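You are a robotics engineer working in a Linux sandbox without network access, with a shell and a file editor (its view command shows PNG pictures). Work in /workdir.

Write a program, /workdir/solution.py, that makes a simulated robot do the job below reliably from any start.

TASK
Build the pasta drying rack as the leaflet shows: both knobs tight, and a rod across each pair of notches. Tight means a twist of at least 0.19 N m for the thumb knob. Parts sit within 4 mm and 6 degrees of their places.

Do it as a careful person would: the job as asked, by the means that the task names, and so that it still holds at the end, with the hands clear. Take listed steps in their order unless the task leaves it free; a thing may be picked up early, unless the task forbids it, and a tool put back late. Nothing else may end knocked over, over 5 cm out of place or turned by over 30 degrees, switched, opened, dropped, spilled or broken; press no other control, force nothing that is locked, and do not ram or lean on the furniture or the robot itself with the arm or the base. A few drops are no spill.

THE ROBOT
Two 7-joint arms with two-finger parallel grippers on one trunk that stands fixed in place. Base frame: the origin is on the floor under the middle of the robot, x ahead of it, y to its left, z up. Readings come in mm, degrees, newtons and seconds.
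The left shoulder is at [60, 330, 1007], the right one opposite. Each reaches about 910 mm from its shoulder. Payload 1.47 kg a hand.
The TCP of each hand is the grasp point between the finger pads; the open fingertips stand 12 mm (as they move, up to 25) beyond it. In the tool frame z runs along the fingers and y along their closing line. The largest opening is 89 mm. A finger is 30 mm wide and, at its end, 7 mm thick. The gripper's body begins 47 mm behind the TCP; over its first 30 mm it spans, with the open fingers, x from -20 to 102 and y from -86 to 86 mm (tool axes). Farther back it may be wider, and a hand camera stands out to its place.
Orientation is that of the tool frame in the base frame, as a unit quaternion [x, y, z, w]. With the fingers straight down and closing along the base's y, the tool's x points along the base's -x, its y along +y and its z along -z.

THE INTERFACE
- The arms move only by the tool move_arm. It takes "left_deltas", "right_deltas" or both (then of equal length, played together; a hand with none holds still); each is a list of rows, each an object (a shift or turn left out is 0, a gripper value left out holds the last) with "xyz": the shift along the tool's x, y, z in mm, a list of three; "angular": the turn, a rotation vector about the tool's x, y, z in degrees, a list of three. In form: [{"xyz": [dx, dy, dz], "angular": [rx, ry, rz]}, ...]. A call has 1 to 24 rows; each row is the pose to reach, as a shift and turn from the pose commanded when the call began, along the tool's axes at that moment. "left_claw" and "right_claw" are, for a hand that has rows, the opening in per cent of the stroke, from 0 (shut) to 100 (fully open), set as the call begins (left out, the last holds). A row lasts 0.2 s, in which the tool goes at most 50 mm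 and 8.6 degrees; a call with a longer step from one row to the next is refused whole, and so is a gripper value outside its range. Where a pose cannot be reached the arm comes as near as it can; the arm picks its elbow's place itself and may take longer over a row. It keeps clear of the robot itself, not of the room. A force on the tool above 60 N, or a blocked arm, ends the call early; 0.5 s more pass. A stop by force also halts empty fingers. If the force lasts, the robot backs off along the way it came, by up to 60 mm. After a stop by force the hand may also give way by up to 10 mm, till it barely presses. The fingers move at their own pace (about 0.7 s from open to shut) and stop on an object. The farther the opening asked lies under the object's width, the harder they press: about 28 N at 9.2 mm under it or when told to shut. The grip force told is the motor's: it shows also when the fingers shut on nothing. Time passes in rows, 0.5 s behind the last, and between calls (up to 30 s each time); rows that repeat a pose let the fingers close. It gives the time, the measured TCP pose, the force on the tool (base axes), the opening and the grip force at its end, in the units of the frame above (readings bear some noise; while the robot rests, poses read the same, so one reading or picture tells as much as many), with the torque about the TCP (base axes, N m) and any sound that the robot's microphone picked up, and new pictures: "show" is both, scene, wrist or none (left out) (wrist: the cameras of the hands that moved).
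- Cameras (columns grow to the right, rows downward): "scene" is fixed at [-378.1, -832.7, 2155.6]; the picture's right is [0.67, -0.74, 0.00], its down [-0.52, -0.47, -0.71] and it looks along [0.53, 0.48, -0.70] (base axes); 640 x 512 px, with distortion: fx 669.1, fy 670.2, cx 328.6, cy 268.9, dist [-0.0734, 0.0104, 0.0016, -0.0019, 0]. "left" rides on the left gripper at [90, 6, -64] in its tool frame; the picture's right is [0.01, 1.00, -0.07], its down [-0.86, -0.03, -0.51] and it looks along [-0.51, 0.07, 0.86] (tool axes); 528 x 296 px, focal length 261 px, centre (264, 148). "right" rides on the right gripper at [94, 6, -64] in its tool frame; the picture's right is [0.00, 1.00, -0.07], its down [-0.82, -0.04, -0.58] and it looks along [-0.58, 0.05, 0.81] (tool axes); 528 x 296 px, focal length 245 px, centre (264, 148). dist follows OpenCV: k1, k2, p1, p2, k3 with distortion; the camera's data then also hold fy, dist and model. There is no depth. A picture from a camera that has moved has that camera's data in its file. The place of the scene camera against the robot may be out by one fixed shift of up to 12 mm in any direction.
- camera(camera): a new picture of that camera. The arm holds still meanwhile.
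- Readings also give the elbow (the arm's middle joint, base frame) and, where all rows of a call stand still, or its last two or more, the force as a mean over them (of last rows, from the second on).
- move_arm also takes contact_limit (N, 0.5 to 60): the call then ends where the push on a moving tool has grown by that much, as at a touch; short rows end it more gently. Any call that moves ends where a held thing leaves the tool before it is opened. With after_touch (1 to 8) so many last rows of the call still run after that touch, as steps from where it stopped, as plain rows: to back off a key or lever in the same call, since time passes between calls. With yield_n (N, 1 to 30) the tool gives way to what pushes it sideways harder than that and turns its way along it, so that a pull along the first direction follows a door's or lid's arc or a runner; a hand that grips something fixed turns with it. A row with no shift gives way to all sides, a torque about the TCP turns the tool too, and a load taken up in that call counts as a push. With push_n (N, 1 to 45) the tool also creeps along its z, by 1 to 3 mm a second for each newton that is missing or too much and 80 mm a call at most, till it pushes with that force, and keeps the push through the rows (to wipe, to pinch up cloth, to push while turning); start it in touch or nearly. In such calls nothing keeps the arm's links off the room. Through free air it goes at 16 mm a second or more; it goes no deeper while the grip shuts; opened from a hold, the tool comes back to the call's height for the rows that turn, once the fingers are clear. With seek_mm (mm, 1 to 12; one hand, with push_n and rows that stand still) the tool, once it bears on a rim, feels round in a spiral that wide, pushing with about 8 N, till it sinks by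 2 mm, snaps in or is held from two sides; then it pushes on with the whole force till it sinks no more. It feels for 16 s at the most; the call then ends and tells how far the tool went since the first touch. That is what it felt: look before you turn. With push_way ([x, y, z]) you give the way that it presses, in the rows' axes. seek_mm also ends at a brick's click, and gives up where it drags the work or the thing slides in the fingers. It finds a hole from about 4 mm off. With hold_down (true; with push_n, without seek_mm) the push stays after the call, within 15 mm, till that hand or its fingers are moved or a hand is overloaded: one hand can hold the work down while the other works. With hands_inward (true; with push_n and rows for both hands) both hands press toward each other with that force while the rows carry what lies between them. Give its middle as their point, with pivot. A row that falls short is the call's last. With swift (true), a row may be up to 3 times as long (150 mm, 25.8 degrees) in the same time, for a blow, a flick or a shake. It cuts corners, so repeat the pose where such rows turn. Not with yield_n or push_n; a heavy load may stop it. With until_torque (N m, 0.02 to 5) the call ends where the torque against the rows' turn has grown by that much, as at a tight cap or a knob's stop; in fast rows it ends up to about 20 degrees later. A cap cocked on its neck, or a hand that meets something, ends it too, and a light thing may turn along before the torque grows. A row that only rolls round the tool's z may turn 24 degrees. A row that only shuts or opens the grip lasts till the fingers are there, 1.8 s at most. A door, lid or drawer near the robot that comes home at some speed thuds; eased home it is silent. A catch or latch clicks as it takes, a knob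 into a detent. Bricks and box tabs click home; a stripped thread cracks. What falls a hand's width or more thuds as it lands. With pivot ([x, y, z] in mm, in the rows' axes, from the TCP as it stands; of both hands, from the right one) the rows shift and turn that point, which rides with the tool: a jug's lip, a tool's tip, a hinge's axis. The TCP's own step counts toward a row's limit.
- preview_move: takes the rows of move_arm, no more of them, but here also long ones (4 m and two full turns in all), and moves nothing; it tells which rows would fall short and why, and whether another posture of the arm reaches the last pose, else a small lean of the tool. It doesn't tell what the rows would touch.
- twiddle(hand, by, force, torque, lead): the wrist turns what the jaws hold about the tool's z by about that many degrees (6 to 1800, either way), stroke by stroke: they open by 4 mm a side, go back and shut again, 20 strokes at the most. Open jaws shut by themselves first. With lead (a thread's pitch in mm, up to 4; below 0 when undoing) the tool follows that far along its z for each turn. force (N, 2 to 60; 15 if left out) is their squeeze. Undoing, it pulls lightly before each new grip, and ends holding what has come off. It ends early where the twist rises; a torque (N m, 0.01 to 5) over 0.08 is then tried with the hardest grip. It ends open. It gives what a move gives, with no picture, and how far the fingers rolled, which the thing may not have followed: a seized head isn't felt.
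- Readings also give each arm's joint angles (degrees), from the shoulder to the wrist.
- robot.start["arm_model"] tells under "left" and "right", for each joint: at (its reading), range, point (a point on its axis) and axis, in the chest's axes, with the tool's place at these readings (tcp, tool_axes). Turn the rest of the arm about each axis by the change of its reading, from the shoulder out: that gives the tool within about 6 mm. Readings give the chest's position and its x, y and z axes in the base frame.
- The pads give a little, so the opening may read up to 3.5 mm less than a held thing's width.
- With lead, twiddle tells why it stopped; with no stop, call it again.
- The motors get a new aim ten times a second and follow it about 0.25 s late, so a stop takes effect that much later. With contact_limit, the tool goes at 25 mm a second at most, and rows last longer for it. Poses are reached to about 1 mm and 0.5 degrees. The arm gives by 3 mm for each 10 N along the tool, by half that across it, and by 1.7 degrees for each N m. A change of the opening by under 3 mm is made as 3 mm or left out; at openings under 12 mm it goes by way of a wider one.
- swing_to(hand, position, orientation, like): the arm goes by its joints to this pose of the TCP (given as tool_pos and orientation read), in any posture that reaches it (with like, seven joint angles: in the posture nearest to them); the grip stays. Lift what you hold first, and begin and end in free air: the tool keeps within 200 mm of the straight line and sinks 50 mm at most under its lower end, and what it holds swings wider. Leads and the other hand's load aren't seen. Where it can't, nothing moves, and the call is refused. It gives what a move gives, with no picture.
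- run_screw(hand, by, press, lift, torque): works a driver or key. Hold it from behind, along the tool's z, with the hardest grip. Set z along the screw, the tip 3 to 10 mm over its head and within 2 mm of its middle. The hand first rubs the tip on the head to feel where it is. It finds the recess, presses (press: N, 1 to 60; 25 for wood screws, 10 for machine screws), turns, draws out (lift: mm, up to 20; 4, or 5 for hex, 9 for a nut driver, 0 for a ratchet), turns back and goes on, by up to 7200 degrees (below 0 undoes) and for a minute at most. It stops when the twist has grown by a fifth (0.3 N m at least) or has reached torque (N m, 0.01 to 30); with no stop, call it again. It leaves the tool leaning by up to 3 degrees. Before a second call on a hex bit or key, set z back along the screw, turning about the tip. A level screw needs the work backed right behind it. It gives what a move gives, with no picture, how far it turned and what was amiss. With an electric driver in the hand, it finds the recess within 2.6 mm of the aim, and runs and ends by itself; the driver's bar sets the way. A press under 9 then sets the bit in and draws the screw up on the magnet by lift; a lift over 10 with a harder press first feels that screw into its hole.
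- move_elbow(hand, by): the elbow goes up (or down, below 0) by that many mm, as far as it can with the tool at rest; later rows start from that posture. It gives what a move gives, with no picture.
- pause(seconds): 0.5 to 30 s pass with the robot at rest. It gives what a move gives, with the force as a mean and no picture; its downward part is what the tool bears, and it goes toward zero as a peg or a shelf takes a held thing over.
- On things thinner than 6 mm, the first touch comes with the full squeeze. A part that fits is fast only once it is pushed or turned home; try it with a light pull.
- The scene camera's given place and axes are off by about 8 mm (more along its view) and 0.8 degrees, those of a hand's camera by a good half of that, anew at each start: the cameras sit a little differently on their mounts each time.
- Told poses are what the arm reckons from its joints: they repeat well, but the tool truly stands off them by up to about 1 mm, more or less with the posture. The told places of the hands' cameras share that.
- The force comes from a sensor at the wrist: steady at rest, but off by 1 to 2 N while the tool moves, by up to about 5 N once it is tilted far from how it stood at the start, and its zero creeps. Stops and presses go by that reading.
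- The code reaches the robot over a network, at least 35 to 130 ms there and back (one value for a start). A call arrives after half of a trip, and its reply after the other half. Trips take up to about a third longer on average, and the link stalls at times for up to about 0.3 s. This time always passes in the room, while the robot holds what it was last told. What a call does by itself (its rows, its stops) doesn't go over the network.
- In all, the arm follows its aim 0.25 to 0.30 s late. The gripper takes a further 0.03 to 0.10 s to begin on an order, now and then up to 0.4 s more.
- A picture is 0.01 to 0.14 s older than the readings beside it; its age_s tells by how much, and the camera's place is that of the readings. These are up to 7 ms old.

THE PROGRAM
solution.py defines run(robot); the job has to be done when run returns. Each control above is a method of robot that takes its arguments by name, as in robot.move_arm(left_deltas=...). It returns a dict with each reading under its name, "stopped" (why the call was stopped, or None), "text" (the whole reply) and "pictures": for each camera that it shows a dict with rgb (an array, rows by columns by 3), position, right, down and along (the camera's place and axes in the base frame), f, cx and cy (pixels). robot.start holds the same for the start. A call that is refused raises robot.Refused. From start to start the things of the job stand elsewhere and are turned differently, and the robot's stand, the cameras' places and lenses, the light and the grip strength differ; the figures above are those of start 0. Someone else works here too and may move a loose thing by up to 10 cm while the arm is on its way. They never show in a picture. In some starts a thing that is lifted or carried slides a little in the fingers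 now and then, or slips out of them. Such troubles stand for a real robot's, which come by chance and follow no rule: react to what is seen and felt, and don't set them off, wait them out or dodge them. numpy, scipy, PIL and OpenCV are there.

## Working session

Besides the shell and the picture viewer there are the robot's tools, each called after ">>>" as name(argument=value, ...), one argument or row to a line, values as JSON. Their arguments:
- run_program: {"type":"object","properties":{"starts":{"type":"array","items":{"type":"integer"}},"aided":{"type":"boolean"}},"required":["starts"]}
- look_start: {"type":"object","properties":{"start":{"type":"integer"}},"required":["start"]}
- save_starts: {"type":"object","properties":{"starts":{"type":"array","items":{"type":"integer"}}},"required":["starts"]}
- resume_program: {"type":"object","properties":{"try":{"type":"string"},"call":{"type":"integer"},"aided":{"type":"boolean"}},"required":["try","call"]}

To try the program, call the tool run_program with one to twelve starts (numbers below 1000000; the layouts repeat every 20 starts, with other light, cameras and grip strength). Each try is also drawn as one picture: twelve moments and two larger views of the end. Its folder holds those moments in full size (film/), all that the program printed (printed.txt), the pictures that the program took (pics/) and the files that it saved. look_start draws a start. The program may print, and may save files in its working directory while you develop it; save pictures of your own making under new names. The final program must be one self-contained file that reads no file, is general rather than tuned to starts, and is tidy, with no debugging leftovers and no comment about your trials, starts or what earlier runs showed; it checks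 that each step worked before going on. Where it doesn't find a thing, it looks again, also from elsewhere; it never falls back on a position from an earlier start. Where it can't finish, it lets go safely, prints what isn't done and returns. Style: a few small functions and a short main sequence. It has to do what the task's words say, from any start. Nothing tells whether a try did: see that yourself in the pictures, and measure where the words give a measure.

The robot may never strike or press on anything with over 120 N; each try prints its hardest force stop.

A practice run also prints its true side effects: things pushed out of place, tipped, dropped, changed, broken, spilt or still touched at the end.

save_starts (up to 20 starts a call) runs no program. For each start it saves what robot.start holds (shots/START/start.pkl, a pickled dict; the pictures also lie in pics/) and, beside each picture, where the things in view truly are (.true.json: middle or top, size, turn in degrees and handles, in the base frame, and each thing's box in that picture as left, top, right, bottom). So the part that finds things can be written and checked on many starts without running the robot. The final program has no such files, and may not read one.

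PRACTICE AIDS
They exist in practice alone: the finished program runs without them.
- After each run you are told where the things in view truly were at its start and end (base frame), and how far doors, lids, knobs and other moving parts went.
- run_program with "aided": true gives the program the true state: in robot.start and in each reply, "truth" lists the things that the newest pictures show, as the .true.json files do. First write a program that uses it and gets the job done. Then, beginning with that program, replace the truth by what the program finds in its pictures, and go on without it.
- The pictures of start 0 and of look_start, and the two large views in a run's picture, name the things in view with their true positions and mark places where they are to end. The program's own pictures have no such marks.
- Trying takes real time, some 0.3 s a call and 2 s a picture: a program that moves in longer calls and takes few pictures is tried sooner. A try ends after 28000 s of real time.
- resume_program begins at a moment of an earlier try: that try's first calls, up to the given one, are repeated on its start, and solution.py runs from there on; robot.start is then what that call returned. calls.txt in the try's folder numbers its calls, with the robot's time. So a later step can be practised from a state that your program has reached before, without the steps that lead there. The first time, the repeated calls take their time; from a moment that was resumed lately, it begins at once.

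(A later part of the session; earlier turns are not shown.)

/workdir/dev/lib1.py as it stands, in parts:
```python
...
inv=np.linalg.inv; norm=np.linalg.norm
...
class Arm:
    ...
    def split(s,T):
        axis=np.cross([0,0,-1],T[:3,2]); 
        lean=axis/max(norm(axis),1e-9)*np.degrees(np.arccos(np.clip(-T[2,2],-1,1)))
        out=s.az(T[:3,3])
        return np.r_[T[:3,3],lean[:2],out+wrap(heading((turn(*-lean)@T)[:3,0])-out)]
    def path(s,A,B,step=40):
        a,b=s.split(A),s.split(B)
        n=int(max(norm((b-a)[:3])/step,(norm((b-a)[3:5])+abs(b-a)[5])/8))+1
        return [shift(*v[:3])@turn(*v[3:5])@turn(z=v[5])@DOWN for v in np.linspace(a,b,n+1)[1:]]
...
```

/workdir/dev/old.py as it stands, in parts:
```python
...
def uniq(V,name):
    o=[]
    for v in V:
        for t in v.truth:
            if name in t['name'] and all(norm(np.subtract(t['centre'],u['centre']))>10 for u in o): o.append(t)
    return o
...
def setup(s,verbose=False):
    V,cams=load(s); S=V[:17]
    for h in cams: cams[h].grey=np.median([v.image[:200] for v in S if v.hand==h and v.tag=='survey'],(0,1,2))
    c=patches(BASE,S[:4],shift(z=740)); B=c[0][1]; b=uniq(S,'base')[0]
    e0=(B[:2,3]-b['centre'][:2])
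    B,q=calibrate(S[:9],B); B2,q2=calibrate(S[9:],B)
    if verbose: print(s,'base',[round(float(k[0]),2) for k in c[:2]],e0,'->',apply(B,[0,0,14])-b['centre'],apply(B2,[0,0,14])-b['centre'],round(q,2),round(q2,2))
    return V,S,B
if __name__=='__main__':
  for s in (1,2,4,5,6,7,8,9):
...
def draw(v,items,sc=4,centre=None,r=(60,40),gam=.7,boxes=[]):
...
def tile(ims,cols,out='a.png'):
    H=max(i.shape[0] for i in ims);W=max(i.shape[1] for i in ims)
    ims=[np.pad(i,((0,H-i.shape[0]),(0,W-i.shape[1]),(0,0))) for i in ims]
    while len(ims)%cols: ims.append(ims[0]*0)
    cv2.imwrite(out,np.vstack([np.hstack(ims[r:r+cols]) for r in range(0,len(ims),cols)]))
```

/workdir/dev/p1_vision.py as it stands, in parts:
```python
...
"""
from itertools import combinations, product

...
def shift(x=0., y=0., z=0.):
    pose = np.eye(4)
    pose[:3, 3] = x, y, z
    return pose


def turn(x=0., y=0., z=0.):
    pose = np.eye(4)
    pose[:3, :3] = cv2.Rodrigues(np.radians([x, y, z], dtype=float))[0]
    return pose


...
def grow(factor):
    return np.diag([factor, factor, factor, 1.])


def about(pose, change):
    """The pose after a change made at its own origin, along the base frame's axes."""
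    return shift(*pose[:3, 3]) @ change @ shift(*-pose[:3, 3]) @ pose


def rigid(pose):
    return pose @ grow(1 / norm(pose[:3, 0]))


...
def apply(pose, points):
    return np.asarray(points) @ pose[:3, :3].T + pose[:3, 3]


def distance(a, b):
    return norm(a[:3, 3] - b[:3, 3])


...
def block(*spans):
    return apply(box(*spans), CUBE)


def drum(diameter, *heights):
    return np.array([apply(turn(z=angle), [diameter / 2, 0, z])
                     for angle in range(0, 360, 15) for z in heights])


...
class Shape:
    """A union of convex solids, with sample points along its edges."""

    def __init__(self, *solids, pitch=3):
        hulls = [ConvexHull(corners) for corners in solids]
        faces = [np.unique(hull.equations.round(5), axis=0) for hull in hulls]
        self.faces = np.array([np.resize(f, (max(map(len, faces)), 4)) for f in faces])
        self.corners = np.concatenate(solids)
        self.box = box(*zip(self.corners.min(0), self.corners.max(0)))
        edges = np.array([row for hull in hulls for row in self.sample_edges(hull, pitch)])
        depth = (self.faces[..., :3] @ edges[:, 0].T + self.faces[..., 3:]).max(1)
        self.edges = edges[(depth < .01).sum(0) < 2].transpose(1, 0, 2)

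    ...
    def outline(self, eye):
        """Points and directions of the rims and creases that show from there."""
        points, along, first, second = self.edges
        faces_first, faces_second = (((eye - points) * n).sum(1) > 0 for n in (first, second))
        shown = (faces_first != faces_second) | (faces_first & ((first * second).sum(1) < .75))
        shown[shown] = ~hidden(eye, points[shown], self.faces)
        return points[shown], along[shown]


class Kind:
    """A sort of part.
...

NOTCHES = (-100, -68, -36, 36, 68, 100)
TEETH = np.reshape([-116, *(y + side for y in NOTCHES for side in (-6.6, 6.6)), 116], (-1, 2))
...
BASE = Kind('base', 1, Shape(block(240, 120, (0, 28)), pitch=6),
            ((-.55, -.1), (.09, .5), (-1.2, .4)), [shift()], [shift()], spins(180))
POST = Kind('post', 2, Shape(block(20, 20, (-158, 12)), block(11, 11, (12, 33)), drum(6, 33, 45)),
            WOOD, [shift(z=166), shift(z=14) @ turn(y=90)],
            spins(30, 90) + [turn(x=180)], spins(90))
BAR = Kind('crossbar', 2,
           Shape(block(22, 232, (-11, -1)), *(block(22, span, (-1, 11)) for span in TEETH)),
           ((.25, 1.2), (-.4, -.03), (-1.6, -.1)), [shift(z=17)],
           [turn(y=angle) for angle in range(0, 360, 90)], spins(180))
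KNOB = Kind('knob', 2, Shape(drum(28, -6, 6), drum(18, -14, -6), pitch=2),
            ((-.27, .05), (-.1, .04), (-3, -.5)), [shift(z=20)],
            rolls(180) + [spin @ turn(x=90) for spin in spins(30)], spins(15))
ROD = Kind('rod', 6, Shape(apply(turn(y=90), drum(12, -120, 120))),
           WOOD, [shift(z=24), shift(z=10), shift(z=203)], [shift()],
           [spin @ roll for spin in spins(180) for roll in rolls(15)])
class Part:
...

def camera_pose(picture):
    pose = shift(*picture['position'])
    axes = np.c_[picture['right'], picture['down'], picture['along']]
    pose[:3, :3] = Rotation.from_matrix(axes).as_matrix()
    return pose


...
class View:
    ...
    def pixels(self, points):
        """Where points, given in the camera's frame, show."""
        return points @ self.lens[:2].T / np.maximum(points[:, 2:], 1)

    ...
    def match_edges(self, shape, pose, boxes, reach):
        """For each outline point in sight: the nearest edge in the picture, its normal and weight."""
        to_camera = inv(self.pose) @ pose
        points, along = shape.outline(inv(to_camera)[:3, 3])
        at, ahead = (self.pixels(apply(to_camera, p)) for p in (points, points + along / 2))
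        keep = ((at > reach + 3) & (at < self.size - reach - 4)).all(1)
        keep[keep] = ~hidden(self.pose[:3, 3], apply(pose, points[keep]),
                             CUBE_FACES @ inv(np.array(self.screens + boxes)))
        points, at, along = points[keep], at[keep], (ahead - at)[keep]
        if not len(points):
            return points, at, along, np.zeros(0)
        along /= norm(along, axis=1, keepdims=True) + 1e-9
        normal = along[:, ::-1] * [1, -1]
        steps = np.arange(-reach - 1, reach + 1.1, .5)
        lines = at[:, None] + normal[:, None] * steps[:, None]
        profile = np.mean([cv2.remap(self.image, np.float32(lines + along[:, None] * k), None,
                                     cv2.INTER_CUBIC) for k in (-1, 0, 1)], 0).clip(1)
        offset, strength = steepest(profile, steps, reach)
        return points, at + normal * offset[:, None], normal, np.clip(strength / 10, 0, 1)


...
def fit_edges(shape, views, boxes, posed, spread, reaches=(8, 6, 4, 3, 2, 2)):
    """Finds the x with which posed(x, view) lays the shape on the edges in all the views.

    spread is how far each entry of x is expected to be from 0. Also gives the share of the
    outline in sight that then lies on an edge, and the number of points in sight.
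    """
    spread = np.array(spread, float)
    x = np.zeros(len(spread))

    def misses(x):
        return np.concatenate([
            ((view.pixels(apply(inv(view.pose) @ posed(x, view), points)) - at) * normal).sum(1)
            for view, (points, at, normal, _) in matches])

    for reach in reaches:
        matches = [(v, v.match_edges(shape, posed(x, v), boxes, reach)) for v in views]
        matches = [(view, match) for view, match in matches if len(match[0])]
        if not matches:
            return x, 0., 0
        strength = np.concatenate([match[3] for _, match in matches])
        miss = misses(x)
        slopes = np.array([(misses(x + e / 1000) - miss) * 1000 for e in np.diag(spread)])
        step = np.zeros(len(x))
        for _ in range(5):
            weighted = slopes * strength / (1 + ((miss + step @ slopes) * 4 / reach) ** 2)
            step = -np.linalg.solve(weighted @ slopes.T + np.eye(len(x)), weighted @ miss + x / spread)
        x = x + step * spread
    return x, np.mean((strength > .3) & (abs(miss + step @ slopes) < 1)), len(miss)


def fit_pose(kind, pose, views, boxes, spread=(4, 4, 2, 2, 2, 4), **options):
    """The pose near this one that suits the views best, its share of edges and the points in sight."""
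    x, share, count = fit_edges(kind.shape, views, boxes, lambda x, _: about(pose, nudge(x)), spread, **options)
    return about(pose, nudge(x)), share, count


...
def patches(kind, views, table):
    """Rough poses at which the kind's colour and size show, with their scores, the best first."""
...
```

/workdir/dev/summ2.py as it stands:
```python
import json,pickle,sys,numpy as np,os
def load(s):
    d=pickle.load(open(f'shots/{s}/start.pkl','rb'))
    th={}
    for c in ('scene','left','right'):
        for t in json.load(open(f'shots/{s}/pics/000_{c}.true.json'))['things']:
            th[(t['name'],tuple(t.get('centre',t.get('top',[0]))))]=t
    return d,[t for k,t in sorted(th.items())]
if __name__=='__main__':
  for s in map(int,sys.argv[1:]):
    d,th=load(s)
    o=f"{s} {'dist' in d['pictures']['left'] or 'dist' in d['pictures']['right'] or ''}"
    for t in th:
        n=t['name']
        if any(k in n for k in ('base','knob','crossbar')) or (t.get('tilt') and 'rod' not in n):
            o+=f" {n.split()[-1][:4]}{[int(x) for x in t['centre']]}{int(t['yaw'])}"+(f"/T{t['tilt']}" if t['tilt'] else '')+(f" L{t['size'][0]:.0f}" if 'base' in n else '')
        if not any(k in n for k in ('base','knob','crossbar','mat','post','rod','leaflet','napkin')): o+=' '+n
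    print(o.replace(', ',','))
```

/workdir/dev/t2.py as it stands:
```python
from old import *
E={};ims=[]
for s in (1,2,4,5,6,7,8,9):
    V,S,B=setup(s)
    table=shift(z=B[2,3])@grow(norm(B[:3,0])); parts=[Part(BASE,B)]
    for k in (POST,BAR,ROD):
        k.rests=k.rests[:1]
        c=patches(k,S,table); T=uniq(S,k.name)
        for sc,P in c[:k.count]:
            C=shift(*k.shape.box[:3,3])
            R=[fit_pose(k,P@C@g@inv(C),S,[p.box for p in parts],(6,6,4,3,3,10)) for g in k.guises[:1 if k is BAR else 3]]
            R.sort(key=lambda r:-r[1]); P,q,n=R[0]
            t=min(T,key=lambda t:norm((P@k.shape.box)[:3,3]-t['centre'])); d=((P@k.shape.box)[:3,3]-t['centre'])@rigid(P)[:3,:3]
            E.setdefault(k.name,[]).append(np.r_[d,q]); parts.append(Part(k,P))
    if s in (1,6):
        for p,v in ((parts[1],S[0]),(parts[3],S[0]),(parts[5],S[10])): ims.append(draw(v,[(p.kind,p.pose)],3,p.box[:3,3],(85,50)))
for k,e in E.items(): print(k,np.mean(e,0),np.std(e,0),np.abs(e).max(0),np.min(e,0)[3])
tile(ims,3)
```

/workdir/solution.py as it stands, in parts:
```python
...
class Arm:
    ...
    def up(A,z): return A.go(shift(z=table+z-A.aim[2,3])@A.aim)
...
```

View /workdir/dev/a.png

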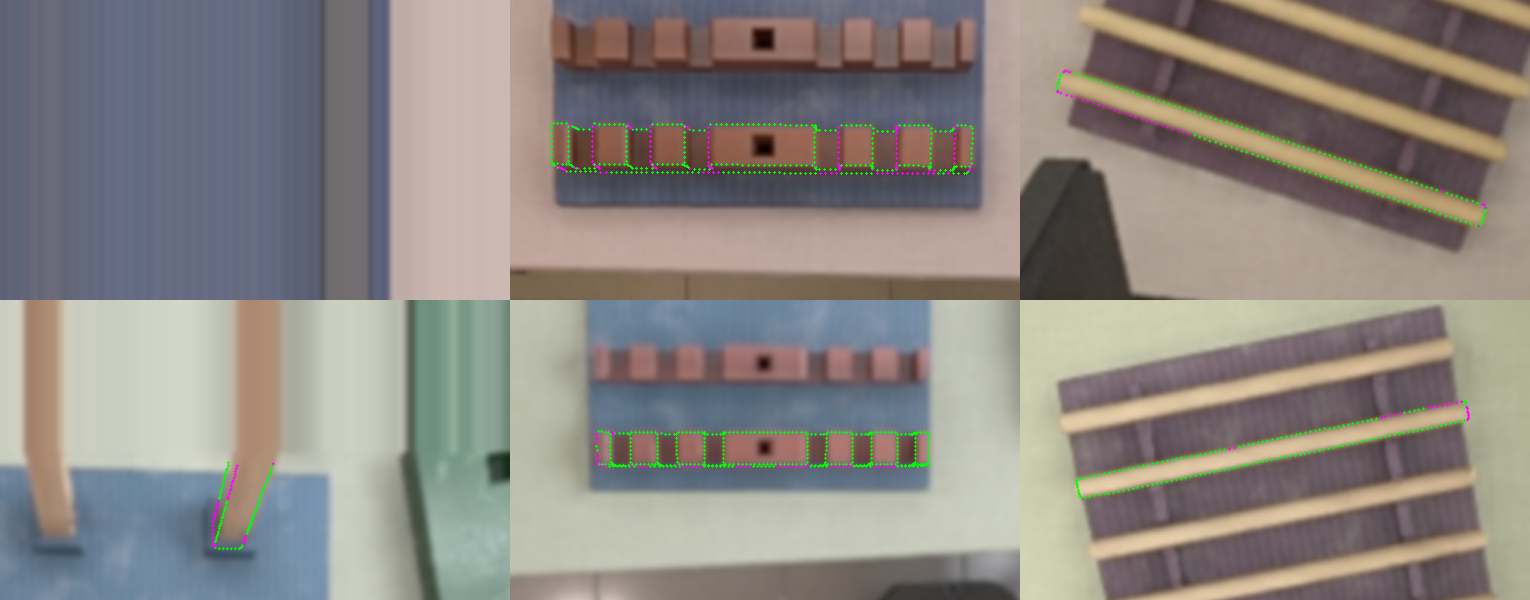

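```bash
cd /workdir/dev && python3 - <<'E'
s=open('p1_vision.py').read()
def rep(a,b):
    global s
    assert a in s,a
    s=s.replace(a,b)
rep('''    """A union of convex solids, with sample points along its edges."""

    def __init__(self, *solids, pitch=3):''','''    """A union of convex solids, with sample points along its edges, from the height `sunk` up."""

    def __init__(self, *solids, pitch=3, sunk=-np.inf):''')
rep("self.edges = edges[(depth < .01).sum(0) < 2].transpose(1, 0, 2)","self.edges = edges[((depth < .01).sum(0) < 2) & (edges[:, 0, 2] > sunk)].transpose(1, 0, 2)")
rep('"""Points and directions of the rims and creases that show from there."""','"""Points on the rims and creases that show from there, with the ways along and outward."""')
rep("return points[shown], along[shown]","return np.array([points, along, unit(first + second)])[:, shown]")
rep("def distance(a, b):","def unit(vectors):\n    return vectors / (norm(vectors, axis=-1, keepdims=True) + 1e-12)\n\n\ndef distance(a, b):")
rep('''        points, along = shape.outline(inv(to_camera)[:3, 3])
''','''        points, along, outward = shape.outline(inv(to_camera)[:3, 3])
''')
rep('''        points, at, along = points[keep], at[keep], (ahead - at)[keep]
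        if not len(points):
            return points, at, along, np.zeros(0)
        along /= norm(along, axis=1, keepdims=True) + 1e-9
''','''        if not keep.any():
            return None
        at, along = at[keep], unit(ahead - at)[keep]
''')
rep("return points, at + normal * offset[:, None], normal, np.clip(strength / 10, 0, 1)","return Match(self, points[keep], outward[keep], at + normal * offset[:, None], normal,\n                     np.clip(strength / 10, 0, 1))")
rep("def camera_pose(","Match = namedtuple('Match', 'view points outward edge normal weight')\n\n\ndef camera_pose(")
rep("from itertools","from collections import namedtuple\nfrom itertools")
a=s.index("    spread = np.array(spread, float)"); b=s.index("        miss = misses(x)")
s=s[:a]+'''    spread = np.r_[spread, BEVEL]
    x = np.zeros(len(spread))

    def misses(x):
        seen = [m.view.pixels(apply(inv(m.view.pose) @ posed(x, m.view), m.points + m.outward * x[-1]))
                for m in matches]
        return np.concatenate([((at - m.edge) * m.normal).sum(1) for at, m in zip(seen, matches)])

    for reach in reaches:
        matches = list(filter(None, (v.match_edges(shape, posed(x, v), boxes, reach) for v in views)))
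        if not matches:
            return x, 0., 0
        strength = np.concatenate([m.weight for m in matches])
'''+s[b:]
rep("Match = namedtuple","BEVEL = .3  # how far, as a rule, edges seem to lie in- or outside their places\nMatch = namedtuple")
a=s.index("NOTCHES ="); b=s.index("WOOD =")
s=s[:a]+'''def crossbar():
    half = [np.r_[block(22, (a, b), (-1, 9)), block(22, (a + 2 * (a > 6), b - 2 * (b < 116)), (9, 11))]
            for a, b in ((5.8, 29.4), (42.6, 61.4), (74.6, 93.4), (106.6, 116))]
    half.append(block((5.8, 11), 11.6, (-1, 11)))
    return Shape(block(22, 232, (-11, -1)), *half, *(apply(turn(z=180), solid) for solid in half))


'''+s[b:]
rep('''BAR = Kind('crossbar', 2,
           Shape(block(22, 232, (-11, -1)), *(block(22, span, (-1, 11)) for span in TEETH)),''',"BAR = Kind('crossbar', 2, crossbar(),")
rep("drum(6, 33, 45)),","drum(6, 33, 45), sunk=-138),")
open('p1_vision.py','w').write(s)
E
python3 t2.py; cat > t3.py <<'E'
from old import *
import os
def full(s):
    V,S,B=setup(s)
    table=shift(z=B[2,3])@grow(norm(B[:3,0])); parts=[Part(BASE,B)]
    for k in (POST,BAR,ROD,KNOB):
        k.rests=k.rests[:1]; T=uniq(S,k.name)
        for sc,P in patches(k,S,table)[:k.count+3]:
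            if min(norm((P@k.shape.box)[:3,3]-t['centre']) for t in T)>15: continue
            R=[fit_pose(k,P@g,S,[p.box for p in parts],(6,6,3,3,3,10)) for g in k.guises[:3 if k is POST else 1]]
            parts.append(Part(k,max(R,key=lambda r:r[1])[0]))
    return V,parts
if __name__=='__main__':
  ims=[];E={}
  for s in (1,2,4,5,6,7,8,9):
    V,parts=full(s); done=set()
    for i,v in enumerate(V):
        if v.tag[-1]=='0':
            k={'post':POST,'bar':BAR,'knob':KNOB,'rod':ROD}[v.tag[:-1]]
            p=min([p for p in parts if p.kind is k],key=lambda p:distance(p.pose,v.tool)); parts.remove(p); bx=[q.box for q in parts]
            P1,q1,n1=fit_pose(k,p.pose,V[i-1:i],bx)
            P,q,n=fit_pose(k,P1,V[i-1:i+1],bx)
            t=min(uniq([v,V[i-1]],k.name),key=lambda t:norm((P@k.shape.box)[:3,3]-t['centre']))
            bad=[fit_pose(k,about(P,shift(*d,0)),V[i-1:i],bx)[1] for d in ((25,20),(-20,25),(-25,-20),(20,-25))]
            E.setdefault(k.name,[]).append(np.r_[((P@k.shape.box)[:3,3]-t['centre'])@v.tool[:3,:3],(P1-P)[:3,3]@v.tool[:3,:3],np.degrees(rigid(P)[:3,2]@v.tool[:3,:2]),q1,q,max(bad),n1])
            if s in(1,6) and k not in done: done.add(k); ims.append(draw(v,[(k,P)],3,P[:3,3]+[0,0,20*(k is POST)],(65,70)))
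  for k,e in E.items(): print(k,'\n',np.mean(e,0),'\n',np.std(e,0),np.min(e,0)[8:10],np.max(e,0)[10].round(2))
  tile(ims,4)
E
python3 t3.py
```

```text
Traceback (most recent call last):
  File "/workdir/dev/t2.py", line 16, in <module>
    for p,v in ((parts[1],S[0]),(parts[3],S[0]),(parts[5],S[10])): ims.append(draw(v,[(p.kind,p.pose)],3,p.box[:3,3],(85,50)))
                                                                              ~~~~^^^^^^^^^^^^^^^^^^^^^^^^^^^^^^^^^^^^^^^^^^^
  File "/workdir/dev/old.py", line 45, in draw
    p,at,n,w=v.match_edges(k.shape,P,boxes,2)
    ^^^^^^^^
TypeError: cannot unpack non-iterable NoneType object
Traceback (most recent call last):
  File "/workdir/dev/t3.py", line 26, in <module>
    if s in(1,6) and k not in done: done.add(k); ims.append(draw(v,[(k,P)],3,P[:3,3]+[0,0,20*(k is POST)],(65,70)))
                                                            ~~~~^^^^^^^^^^^^^^^^^^^^^^^^^^^^^^^^^^^^^^^^^^^^^^^^^^
  File "/workdir/dev/old.py", line 45, in draw
    p,at,n,w=v.match_edges(k.shape,P,boxes,2)
    ^^^^^^^^
ValueError: too many values to unpack (expected 4)
```

View /workdir/dev/a.png

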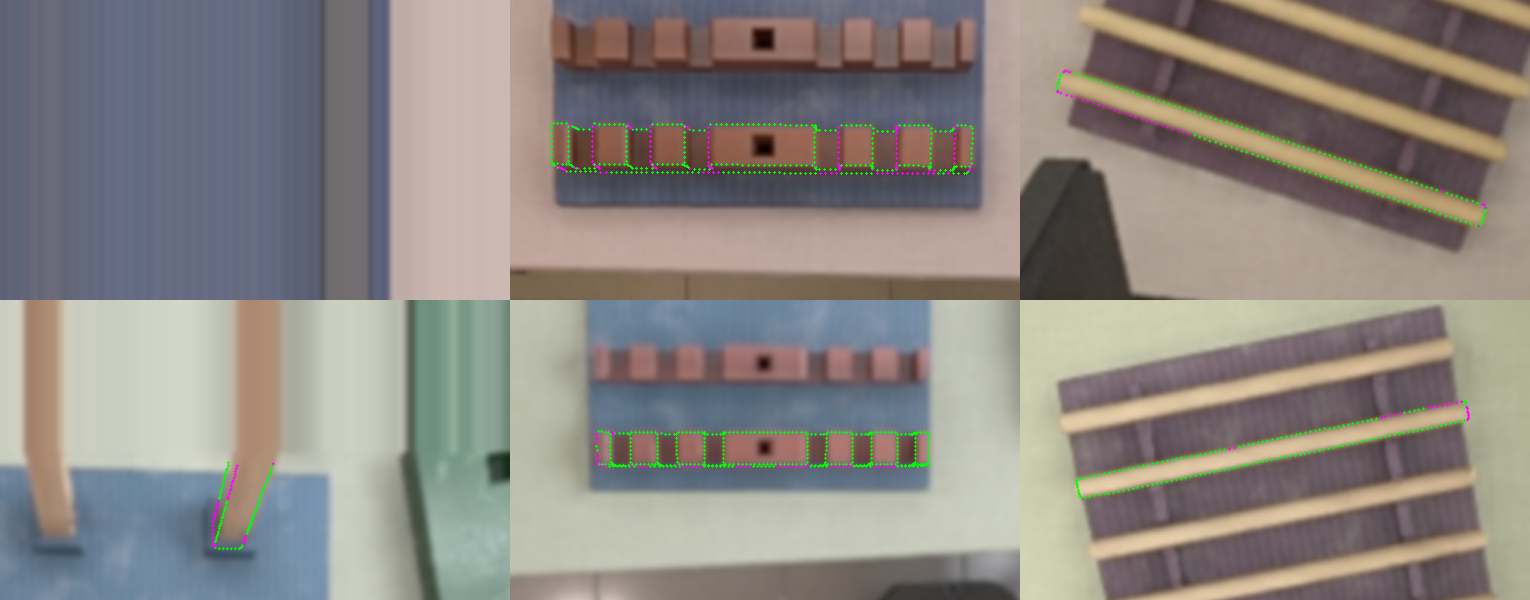

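```bash
cd /workdir/dev && sed -i 's/        p,at,n,w=v.match_edges(k.shape,P,boxes,2)/        m=v.match_edges(k.shape,P,boxes,2)\n        if not m: continue\n        _,p,_,at,n,w=m/' old.py && python3 t2.py && python3 t3.py
```

```text
post [ 0.22 -0.49 -1.63  0.87] [0.71 0.73 1.22 0.04] [1.95 2.33 3.73 0.94] 0.8152380952380952
crossbar [-0.24  0.12 -0.94  0.82] [0.68 0.62 0.78 0.03] [1.33 1.33 2.01 0.9 ] 0.7593595479161761
rod [-0.02  0.37  1.38  0.81] [1.37 0.82 1.69 0.09] [3.99 1.97 7.21 0.91] 0.534366576819407
post 
 [ -0.02   0.53   1.2   -0.17  -0.12  -0.03   0.42   0.06   0.9    0.91   0.58 190.27] 
 [0.49 0.77 1.36 0.84 0.24 1.57 0.39 0.17 0.03 0.06 0.04 4.07] [0.82 0.7 ] 0.66
crossbar 
 [  0.54   0.4    1.7   -0.03  -0.08  -0.06   0.31   0.05   0.94   0.89   0.66 323.08] 
 [ 0.49  0.6   1.19  0.11  0.31  0.37  0.32  0.41  0.03  0.07  0.05 21.03] [0.88 0.68] 0.71
knob 
 [ 0.63  0.4   2.86  0.63  0.11 -0.85 -3.37 -0.85  0.84  0.72  0.33 84.  ] 
 [0.52 0.46 0.76 0.27 0.26 0.31 2.13 0.66 0.03 0.02 0.03 0.  ] [0.81 0.69] 0.36
rod 
 [  0.48   0.02  -0.     0.76   0.05  -0.88  -0.74  -0.05   0.96   0.91   0.67 145.5 ] 
 [2.7  0.7  1.98 2.14 0.18 1.43 0.55 1.12 0.05 0.09 0.25 7.77] [0.87 0.56] 1.0
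```

View /workdir/dev/a.png

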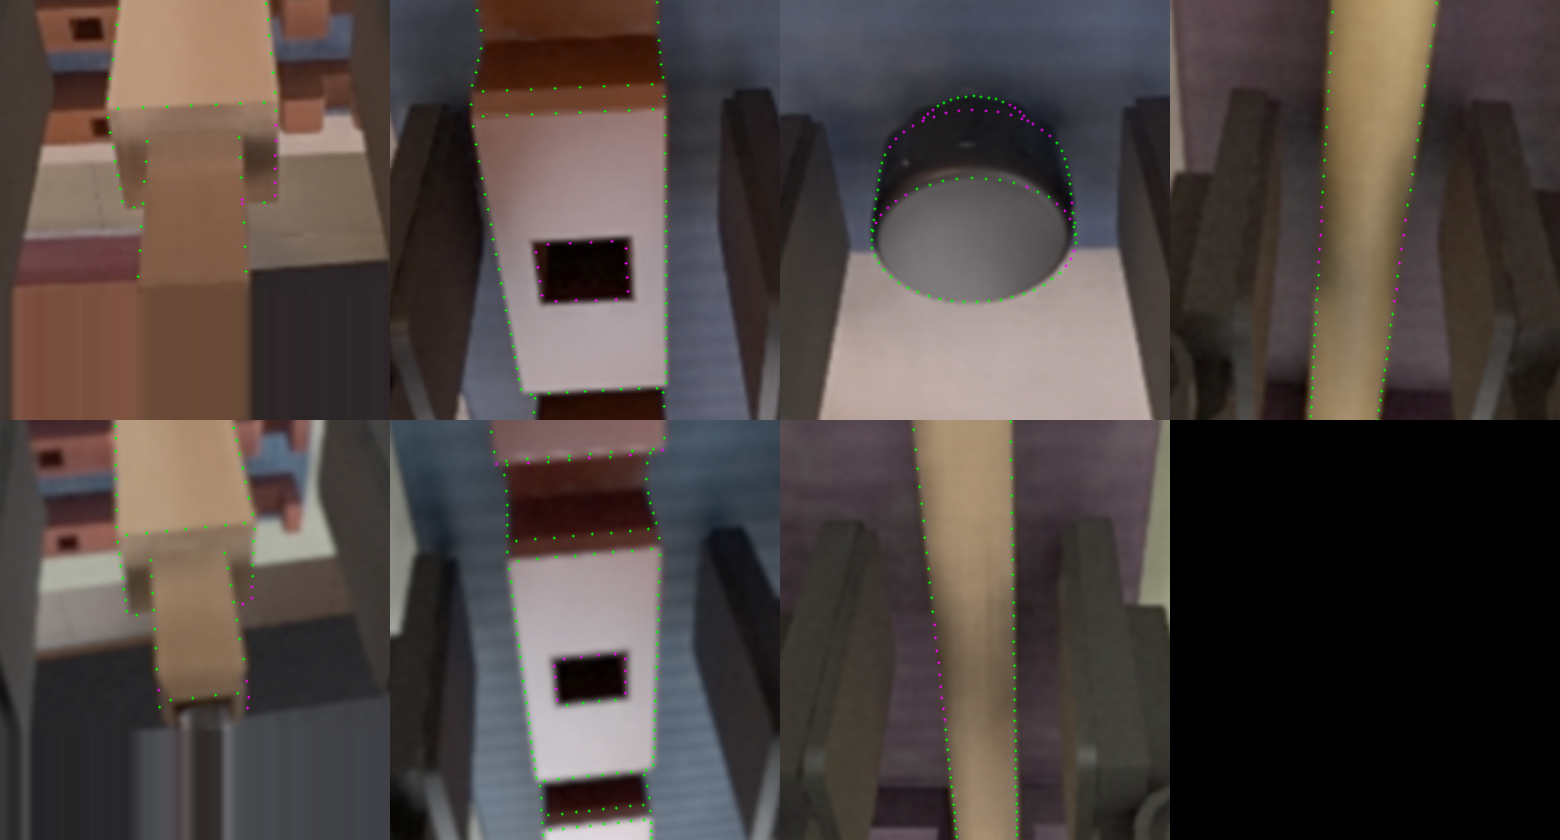

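```bash
cd /workdir/dev && cat > t4.py <<'E'
from old import *
sets=[]
for s in (1,2,4,5,6,7,8,9):
    V,S,B=setup(s); sc=norm(B[:3,0]); b=uniq(S,'base')[0]; print('%.1f %.3f'%(apply(B,[0,0,14])[2]-b['centre'][2],sc*240/b['size'][0]),end=' | ')
    for i,v in enumerate(V):
        if v.tag in('knob0','knobside'):
            t=min(uniq([v],'knob'),key=lambda t:norm((v.tool[:3,3]-t['centre'])[:2])); vs=V[i-1:i+1] if v.tag=='knob0' else V[i-2:i+1]
            G=KNOB.guises[:1] if t['tilt']<20 else KNOB.guises[1:2] if t['tilt']>150 else KNOB.guises[2:]
            P=max((fit_pose(KNOB,shift(*t['centre'])@grow(sc)@g@shift(z=4),vs,[],(3,3,3,5,5,15)) for g in G),key=lambda r:r[1])[0]
            sets.append((vs,P,t))
print()
def score(a,D,r,H,e,show=False):
    KNOB.shape=Shape(np.r_[drum(H-2*r,a,6),drum(H-.54*r,a+.73*r,6-.73*r),drum(H,a+1.6*r,6-1.6*r)],np.r_[drum(D,-14),drum(D+e,a)],pitch=2)
    R=[fit_pose(KNOB,P,vs,[],(3,3,3,3,3,5),reaches=(4,3,2)) for vs,P,t in sets]
    if show:
        for (P,q,n),(vs,_,t) in zip(R,sets): print(t['tilt'],'%.0f'%np.degrees(np.arccos(rigid(P)[2,2])),(P@KNOB.shape.box)[:3,3]-t['centre'],'%.2f'%q,rigid(P)[:2,2])
    return np.mean([r[1] for r in R])
x=[-6,18,1.5,28,0]; best=score(*x); print(best)
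for it in range(3):
    for i,st in enumerate((1,1,.4,.4,2)):
        for sg in(1,-1):
            while True:
                y=list(x); y[i]+=sg*st/(1+(it>1)); 
                if y[2]<.2: break
                q=score(*y)
                if q<=best: break
                x,best=y,q
    print(x,best)
score(*x,True)
E
python3 t4.py; cd ..; python3 - <<'E'
import sys; sys.path.insert(0,'dev')
from summ2 import *
zs=[]
for s in range(40):
    d,th=load(s); zs.append(d['left_tool_pos']+d['right_tool_pos'])
    if s<20:
      for t in th:
        if 'leaf' in t['name']: print(s,*[int(x) for x in t['centre']+t['size']+[t['yaw'],t['tilt']]+t['foot_top_z']],end=' | ')
print();print(np.min(zs,0),np.max(zs,0))
E
```

```text
-3.0 0.997 | 0.7 0.999 | 0.2 1.002 | -0.2 0.997 | -0.6 1.003 | -0.8 0.999 | -0.7 1.002 | 0.5 1.000 | 
0.7720264922650274
[-9.0, 18, 0.7000000000000001, 28, 0] 0.8716539188288218
[-8.0, 17.0, 0.30000000000000004, 28.799999999999997, 0] 0.8845634862432378
[-8.0, 17.0, 0.30000000000000004, 28.799999999999997, 0] 0.8845634862432378
0 5 [-0.33  0.74 -3.49] 0.86 [-0.05 -0.08]
0 2 [ 0.92 -1.31 -5.78] 0.88 [-0.01 -0.03]
0 2 [ 0.03 -0.67 -2.29] 0.84 [-0.03 -0.02]
86 87 [-0.17 -0.52 -0.76] 0.86 [1.   0.03]
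6 11 [ 0.78  1.46 -2.32] 0.95 [ 0.07 -0.17]
0 2 [ 0.21 -0.39 -3.32] 0.92 [-0.02 -0.03]
0 8 [ 1.66  0.05 -4.75] 0.87 [-0.08  0.12]
0 8 [ 2.53  0.06 -6.05] 0.88 [-0.11  0.08]
86 89 [-0.    0.18 -3.22] 0.90 [ 0.99 -0.11]
0 4 [ 0.28 -0.47 -5.34] 0.86 [-0.03 -0.06]
180 178 [ 0.74 -0.27 -2.66] 0.85 [ 0.01 -0.03]
0 6 [ 0.31  0.54 -2.46] 0.95 [ 0.04 -0.09]
3 725 92 885 445 204 281 -94 0 745 1026 | 4 713 -11 877 436 200 276 -94 0 739 1015 | 5 692 -69 857 400 183 253 -92 0 731 983 | 7 787 0 869 392 180 248 -90 0 745 993 | 10 747 172 865 424 194 268 -92 0 732 999 | 11 709 142 877 436 200 275 -82 0 740 1015 | 12 718 177 874 428 196 270 -85 0 739 1010 | 13 681 142 876 426 196 269 -90 0 741 1011 | 15 656 211 888 437 200 276 -92 0 750 1026 | 16 701 -86 868 415 190 262 -96 0 737 999 | 18 752 25 884 445 204 281 -86 0 743 1024 | 19 777 -9 871 409 187 258 -94 0 742 1000 | 
[ 275.6   71.  1001.1  360.5 -321.7  998.3] [ 494.2  667.7 1118.8  613.2  -16.8 1117.2]
```

```bash
cd /workdir/dev && cat > t5.py <<'E'
exec(open('t4.py').read().split('def score')[0])
pickle.dump(sets,open('knobs.pkl','wb'))
E
python3 t5.py; cat > t6.py <<'E'
from old import *
import sys
sets=pickle.load(open('knobs.pkl','rb'))
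KNOB.shape=Shape(np.r_[drum(25,-6,6),drum(27.2,-4.9,4.9),drum(28,-3.6,3.6)],drum(18,-14,-6),pitch=2)
ims=[]
for i,(vs,P,t) in enumerate(sets):
    if t['tilt']in(0,180): P=grow(norm(P[:3,0]))@turn(x=t['tilt'])
    P=shift(*(t['centre']-(P@KNOB.shape.box)[:3,3]))@P
    P,q,n=fit_pose(KNOB,P,vs,[],(1,1,.05,*([.01]*3 if t['tilt']in(0,180) else [3]*3)),reaches=(4,3,2))
    if i in(0,3,4,6,8,9,10,11): ims.append(draw(vs[-1],[(KNOB,P)],5,t['centre'],(36,38),gam=.5))
tile(ims,4)
E
python3 t6.py
```

```text
-3.0 0.997 | 0.7 0.999 | 0.2 1.002 | -0.2 0.997 | -0.6 1.003 | -0.8 0.999 | -0.7 1.002 | 0.5 1.000 | 
```

View /workdir/dev/a.png

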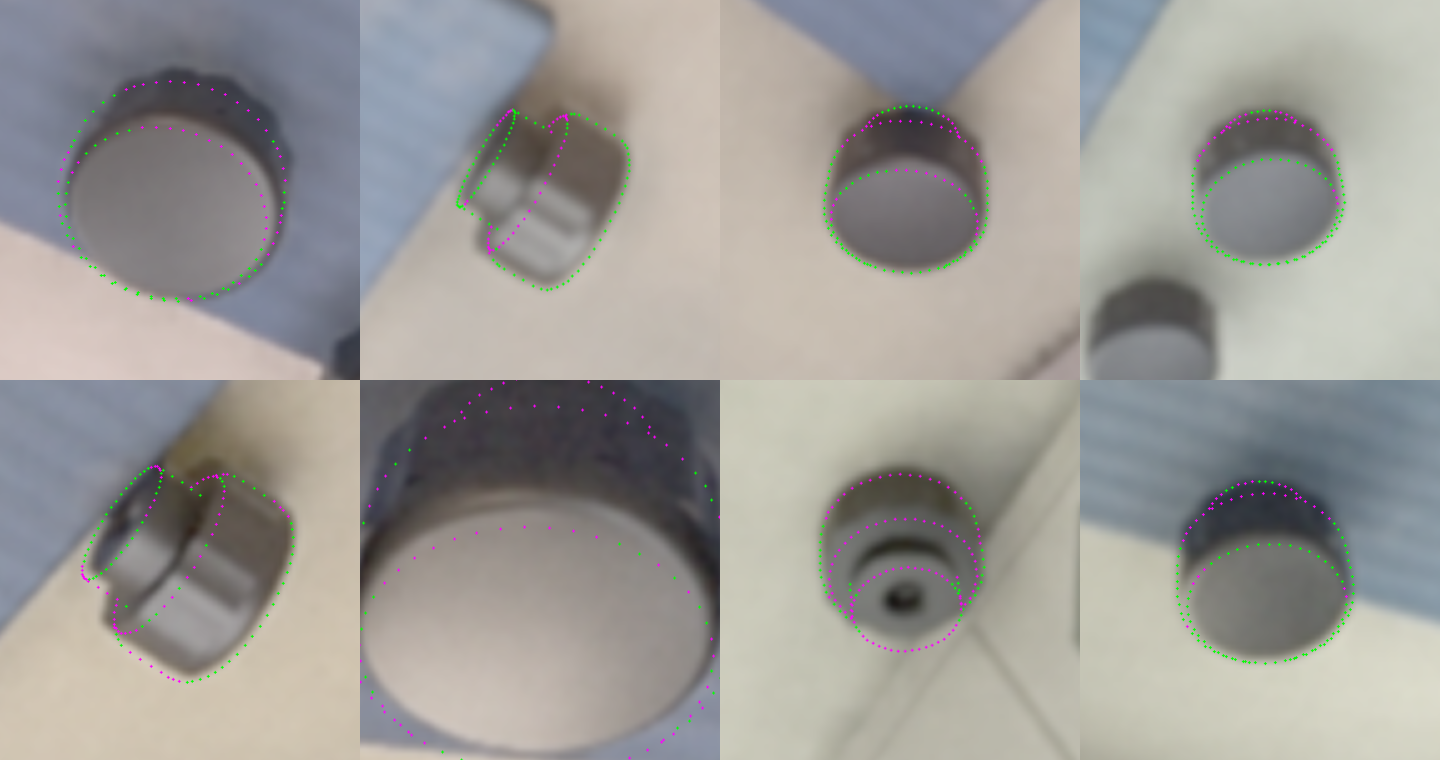

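```bash
cd /workdir/dev && cat > t6.py <<'E'
from old import *
sets=pickle.load(open('knobs.pkl','rb'))
for nm,sh in (('a',Shape(np.r_[drum(28,-7,4.2),drum(27.3,5.2),drum(25.7,6)],drum(17.5,-14,-7),pitch=2)),('b',Shape(np.r_[drum(28,-6,4.2),drum(27.3,5.2),drum(25.7,6)],drum(18,-14,-6),pitch=2)),('c',Shape(np.r_[drum(28,-7,4.6),drum(27.5,5.4),drum(26.3,6)],drum(17.5,-14,-7),pitch=2))):
  KNOB.shape=sh;E=[];o=''
  for i,(vs,P,t) in enumerate(sets):
    sc=grow(norm(P[:3,0]))
    R=[fit_pose(KNOB,shift(*np.add(t['centre'],[3,-2,1]))@sc@g@shift(z=4),vs,[],(5,5,3,5,5,15)) for g in KNOB.guises]
    P,q,n=max(R,key=lambda r:r[1]); tl=lambda P:np.degrees(np.arccos(rigid(P)[2,2].clip(-1,1)))
    E.append(np.r_[(P@KNOB.shape.box)[:3,3]-t['centre'],tl(P)-t['tilt'],q,q-max(r[1] for r in R if abs(tl(r[0])-tl(P))>30)]); o+=' %d/%d(%.2f)'%(tl(P),t['tilt'],E[-1][-1])
  print(nm,np.mean(E,0),np.std(E,0),o)
E
python3 t6.py
```

```text
a [ 0.44 -0.2  -3.34 -6.51  0.86  0.2 ] [ 0.72  1.    1.68 54.08  0.09  0.1 ]  1/0(0.16) 1/0(0.33) 3/0(0.25) 87/86(0.31) 5/6(0.15) 2/0(0.30) 1/0(0.13) 1/0(0.20) 86/86(0.28) 79/0(0.01) 8/180(0.06) 1/0(0.17)
b [ 0.46 -0.12 -2.85  7.58  0.82  0.17] [ 0.72  0.87  1.08 21.19  0.1   0.08]  0/0(0.14) 1/0(0.25) 3/0(0.21) 86/86(0.22) 5/6(0.13) 2/0(0.31) 1/0(0.14) 2/0(0.17) 86/86(0.17) 77/0(0.04) 178/180(0.01) 1/0(0.19)
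c [ 0.41 -0.22 -3.5  -6.73  0.87  0.2 ] [ 0.69  1.06  1.85 55.2   0.09  0.08]  0/0(0.15) 2/0(0.33) 2/0(0.27) 86/86(0.28) 6/6(0.12) 2/0(0.25) 2/0(0.13) 2/0(0.19) 86/86(0.30) 77/0(0.05) 3/180(0.11) 2/0(0.19)
```

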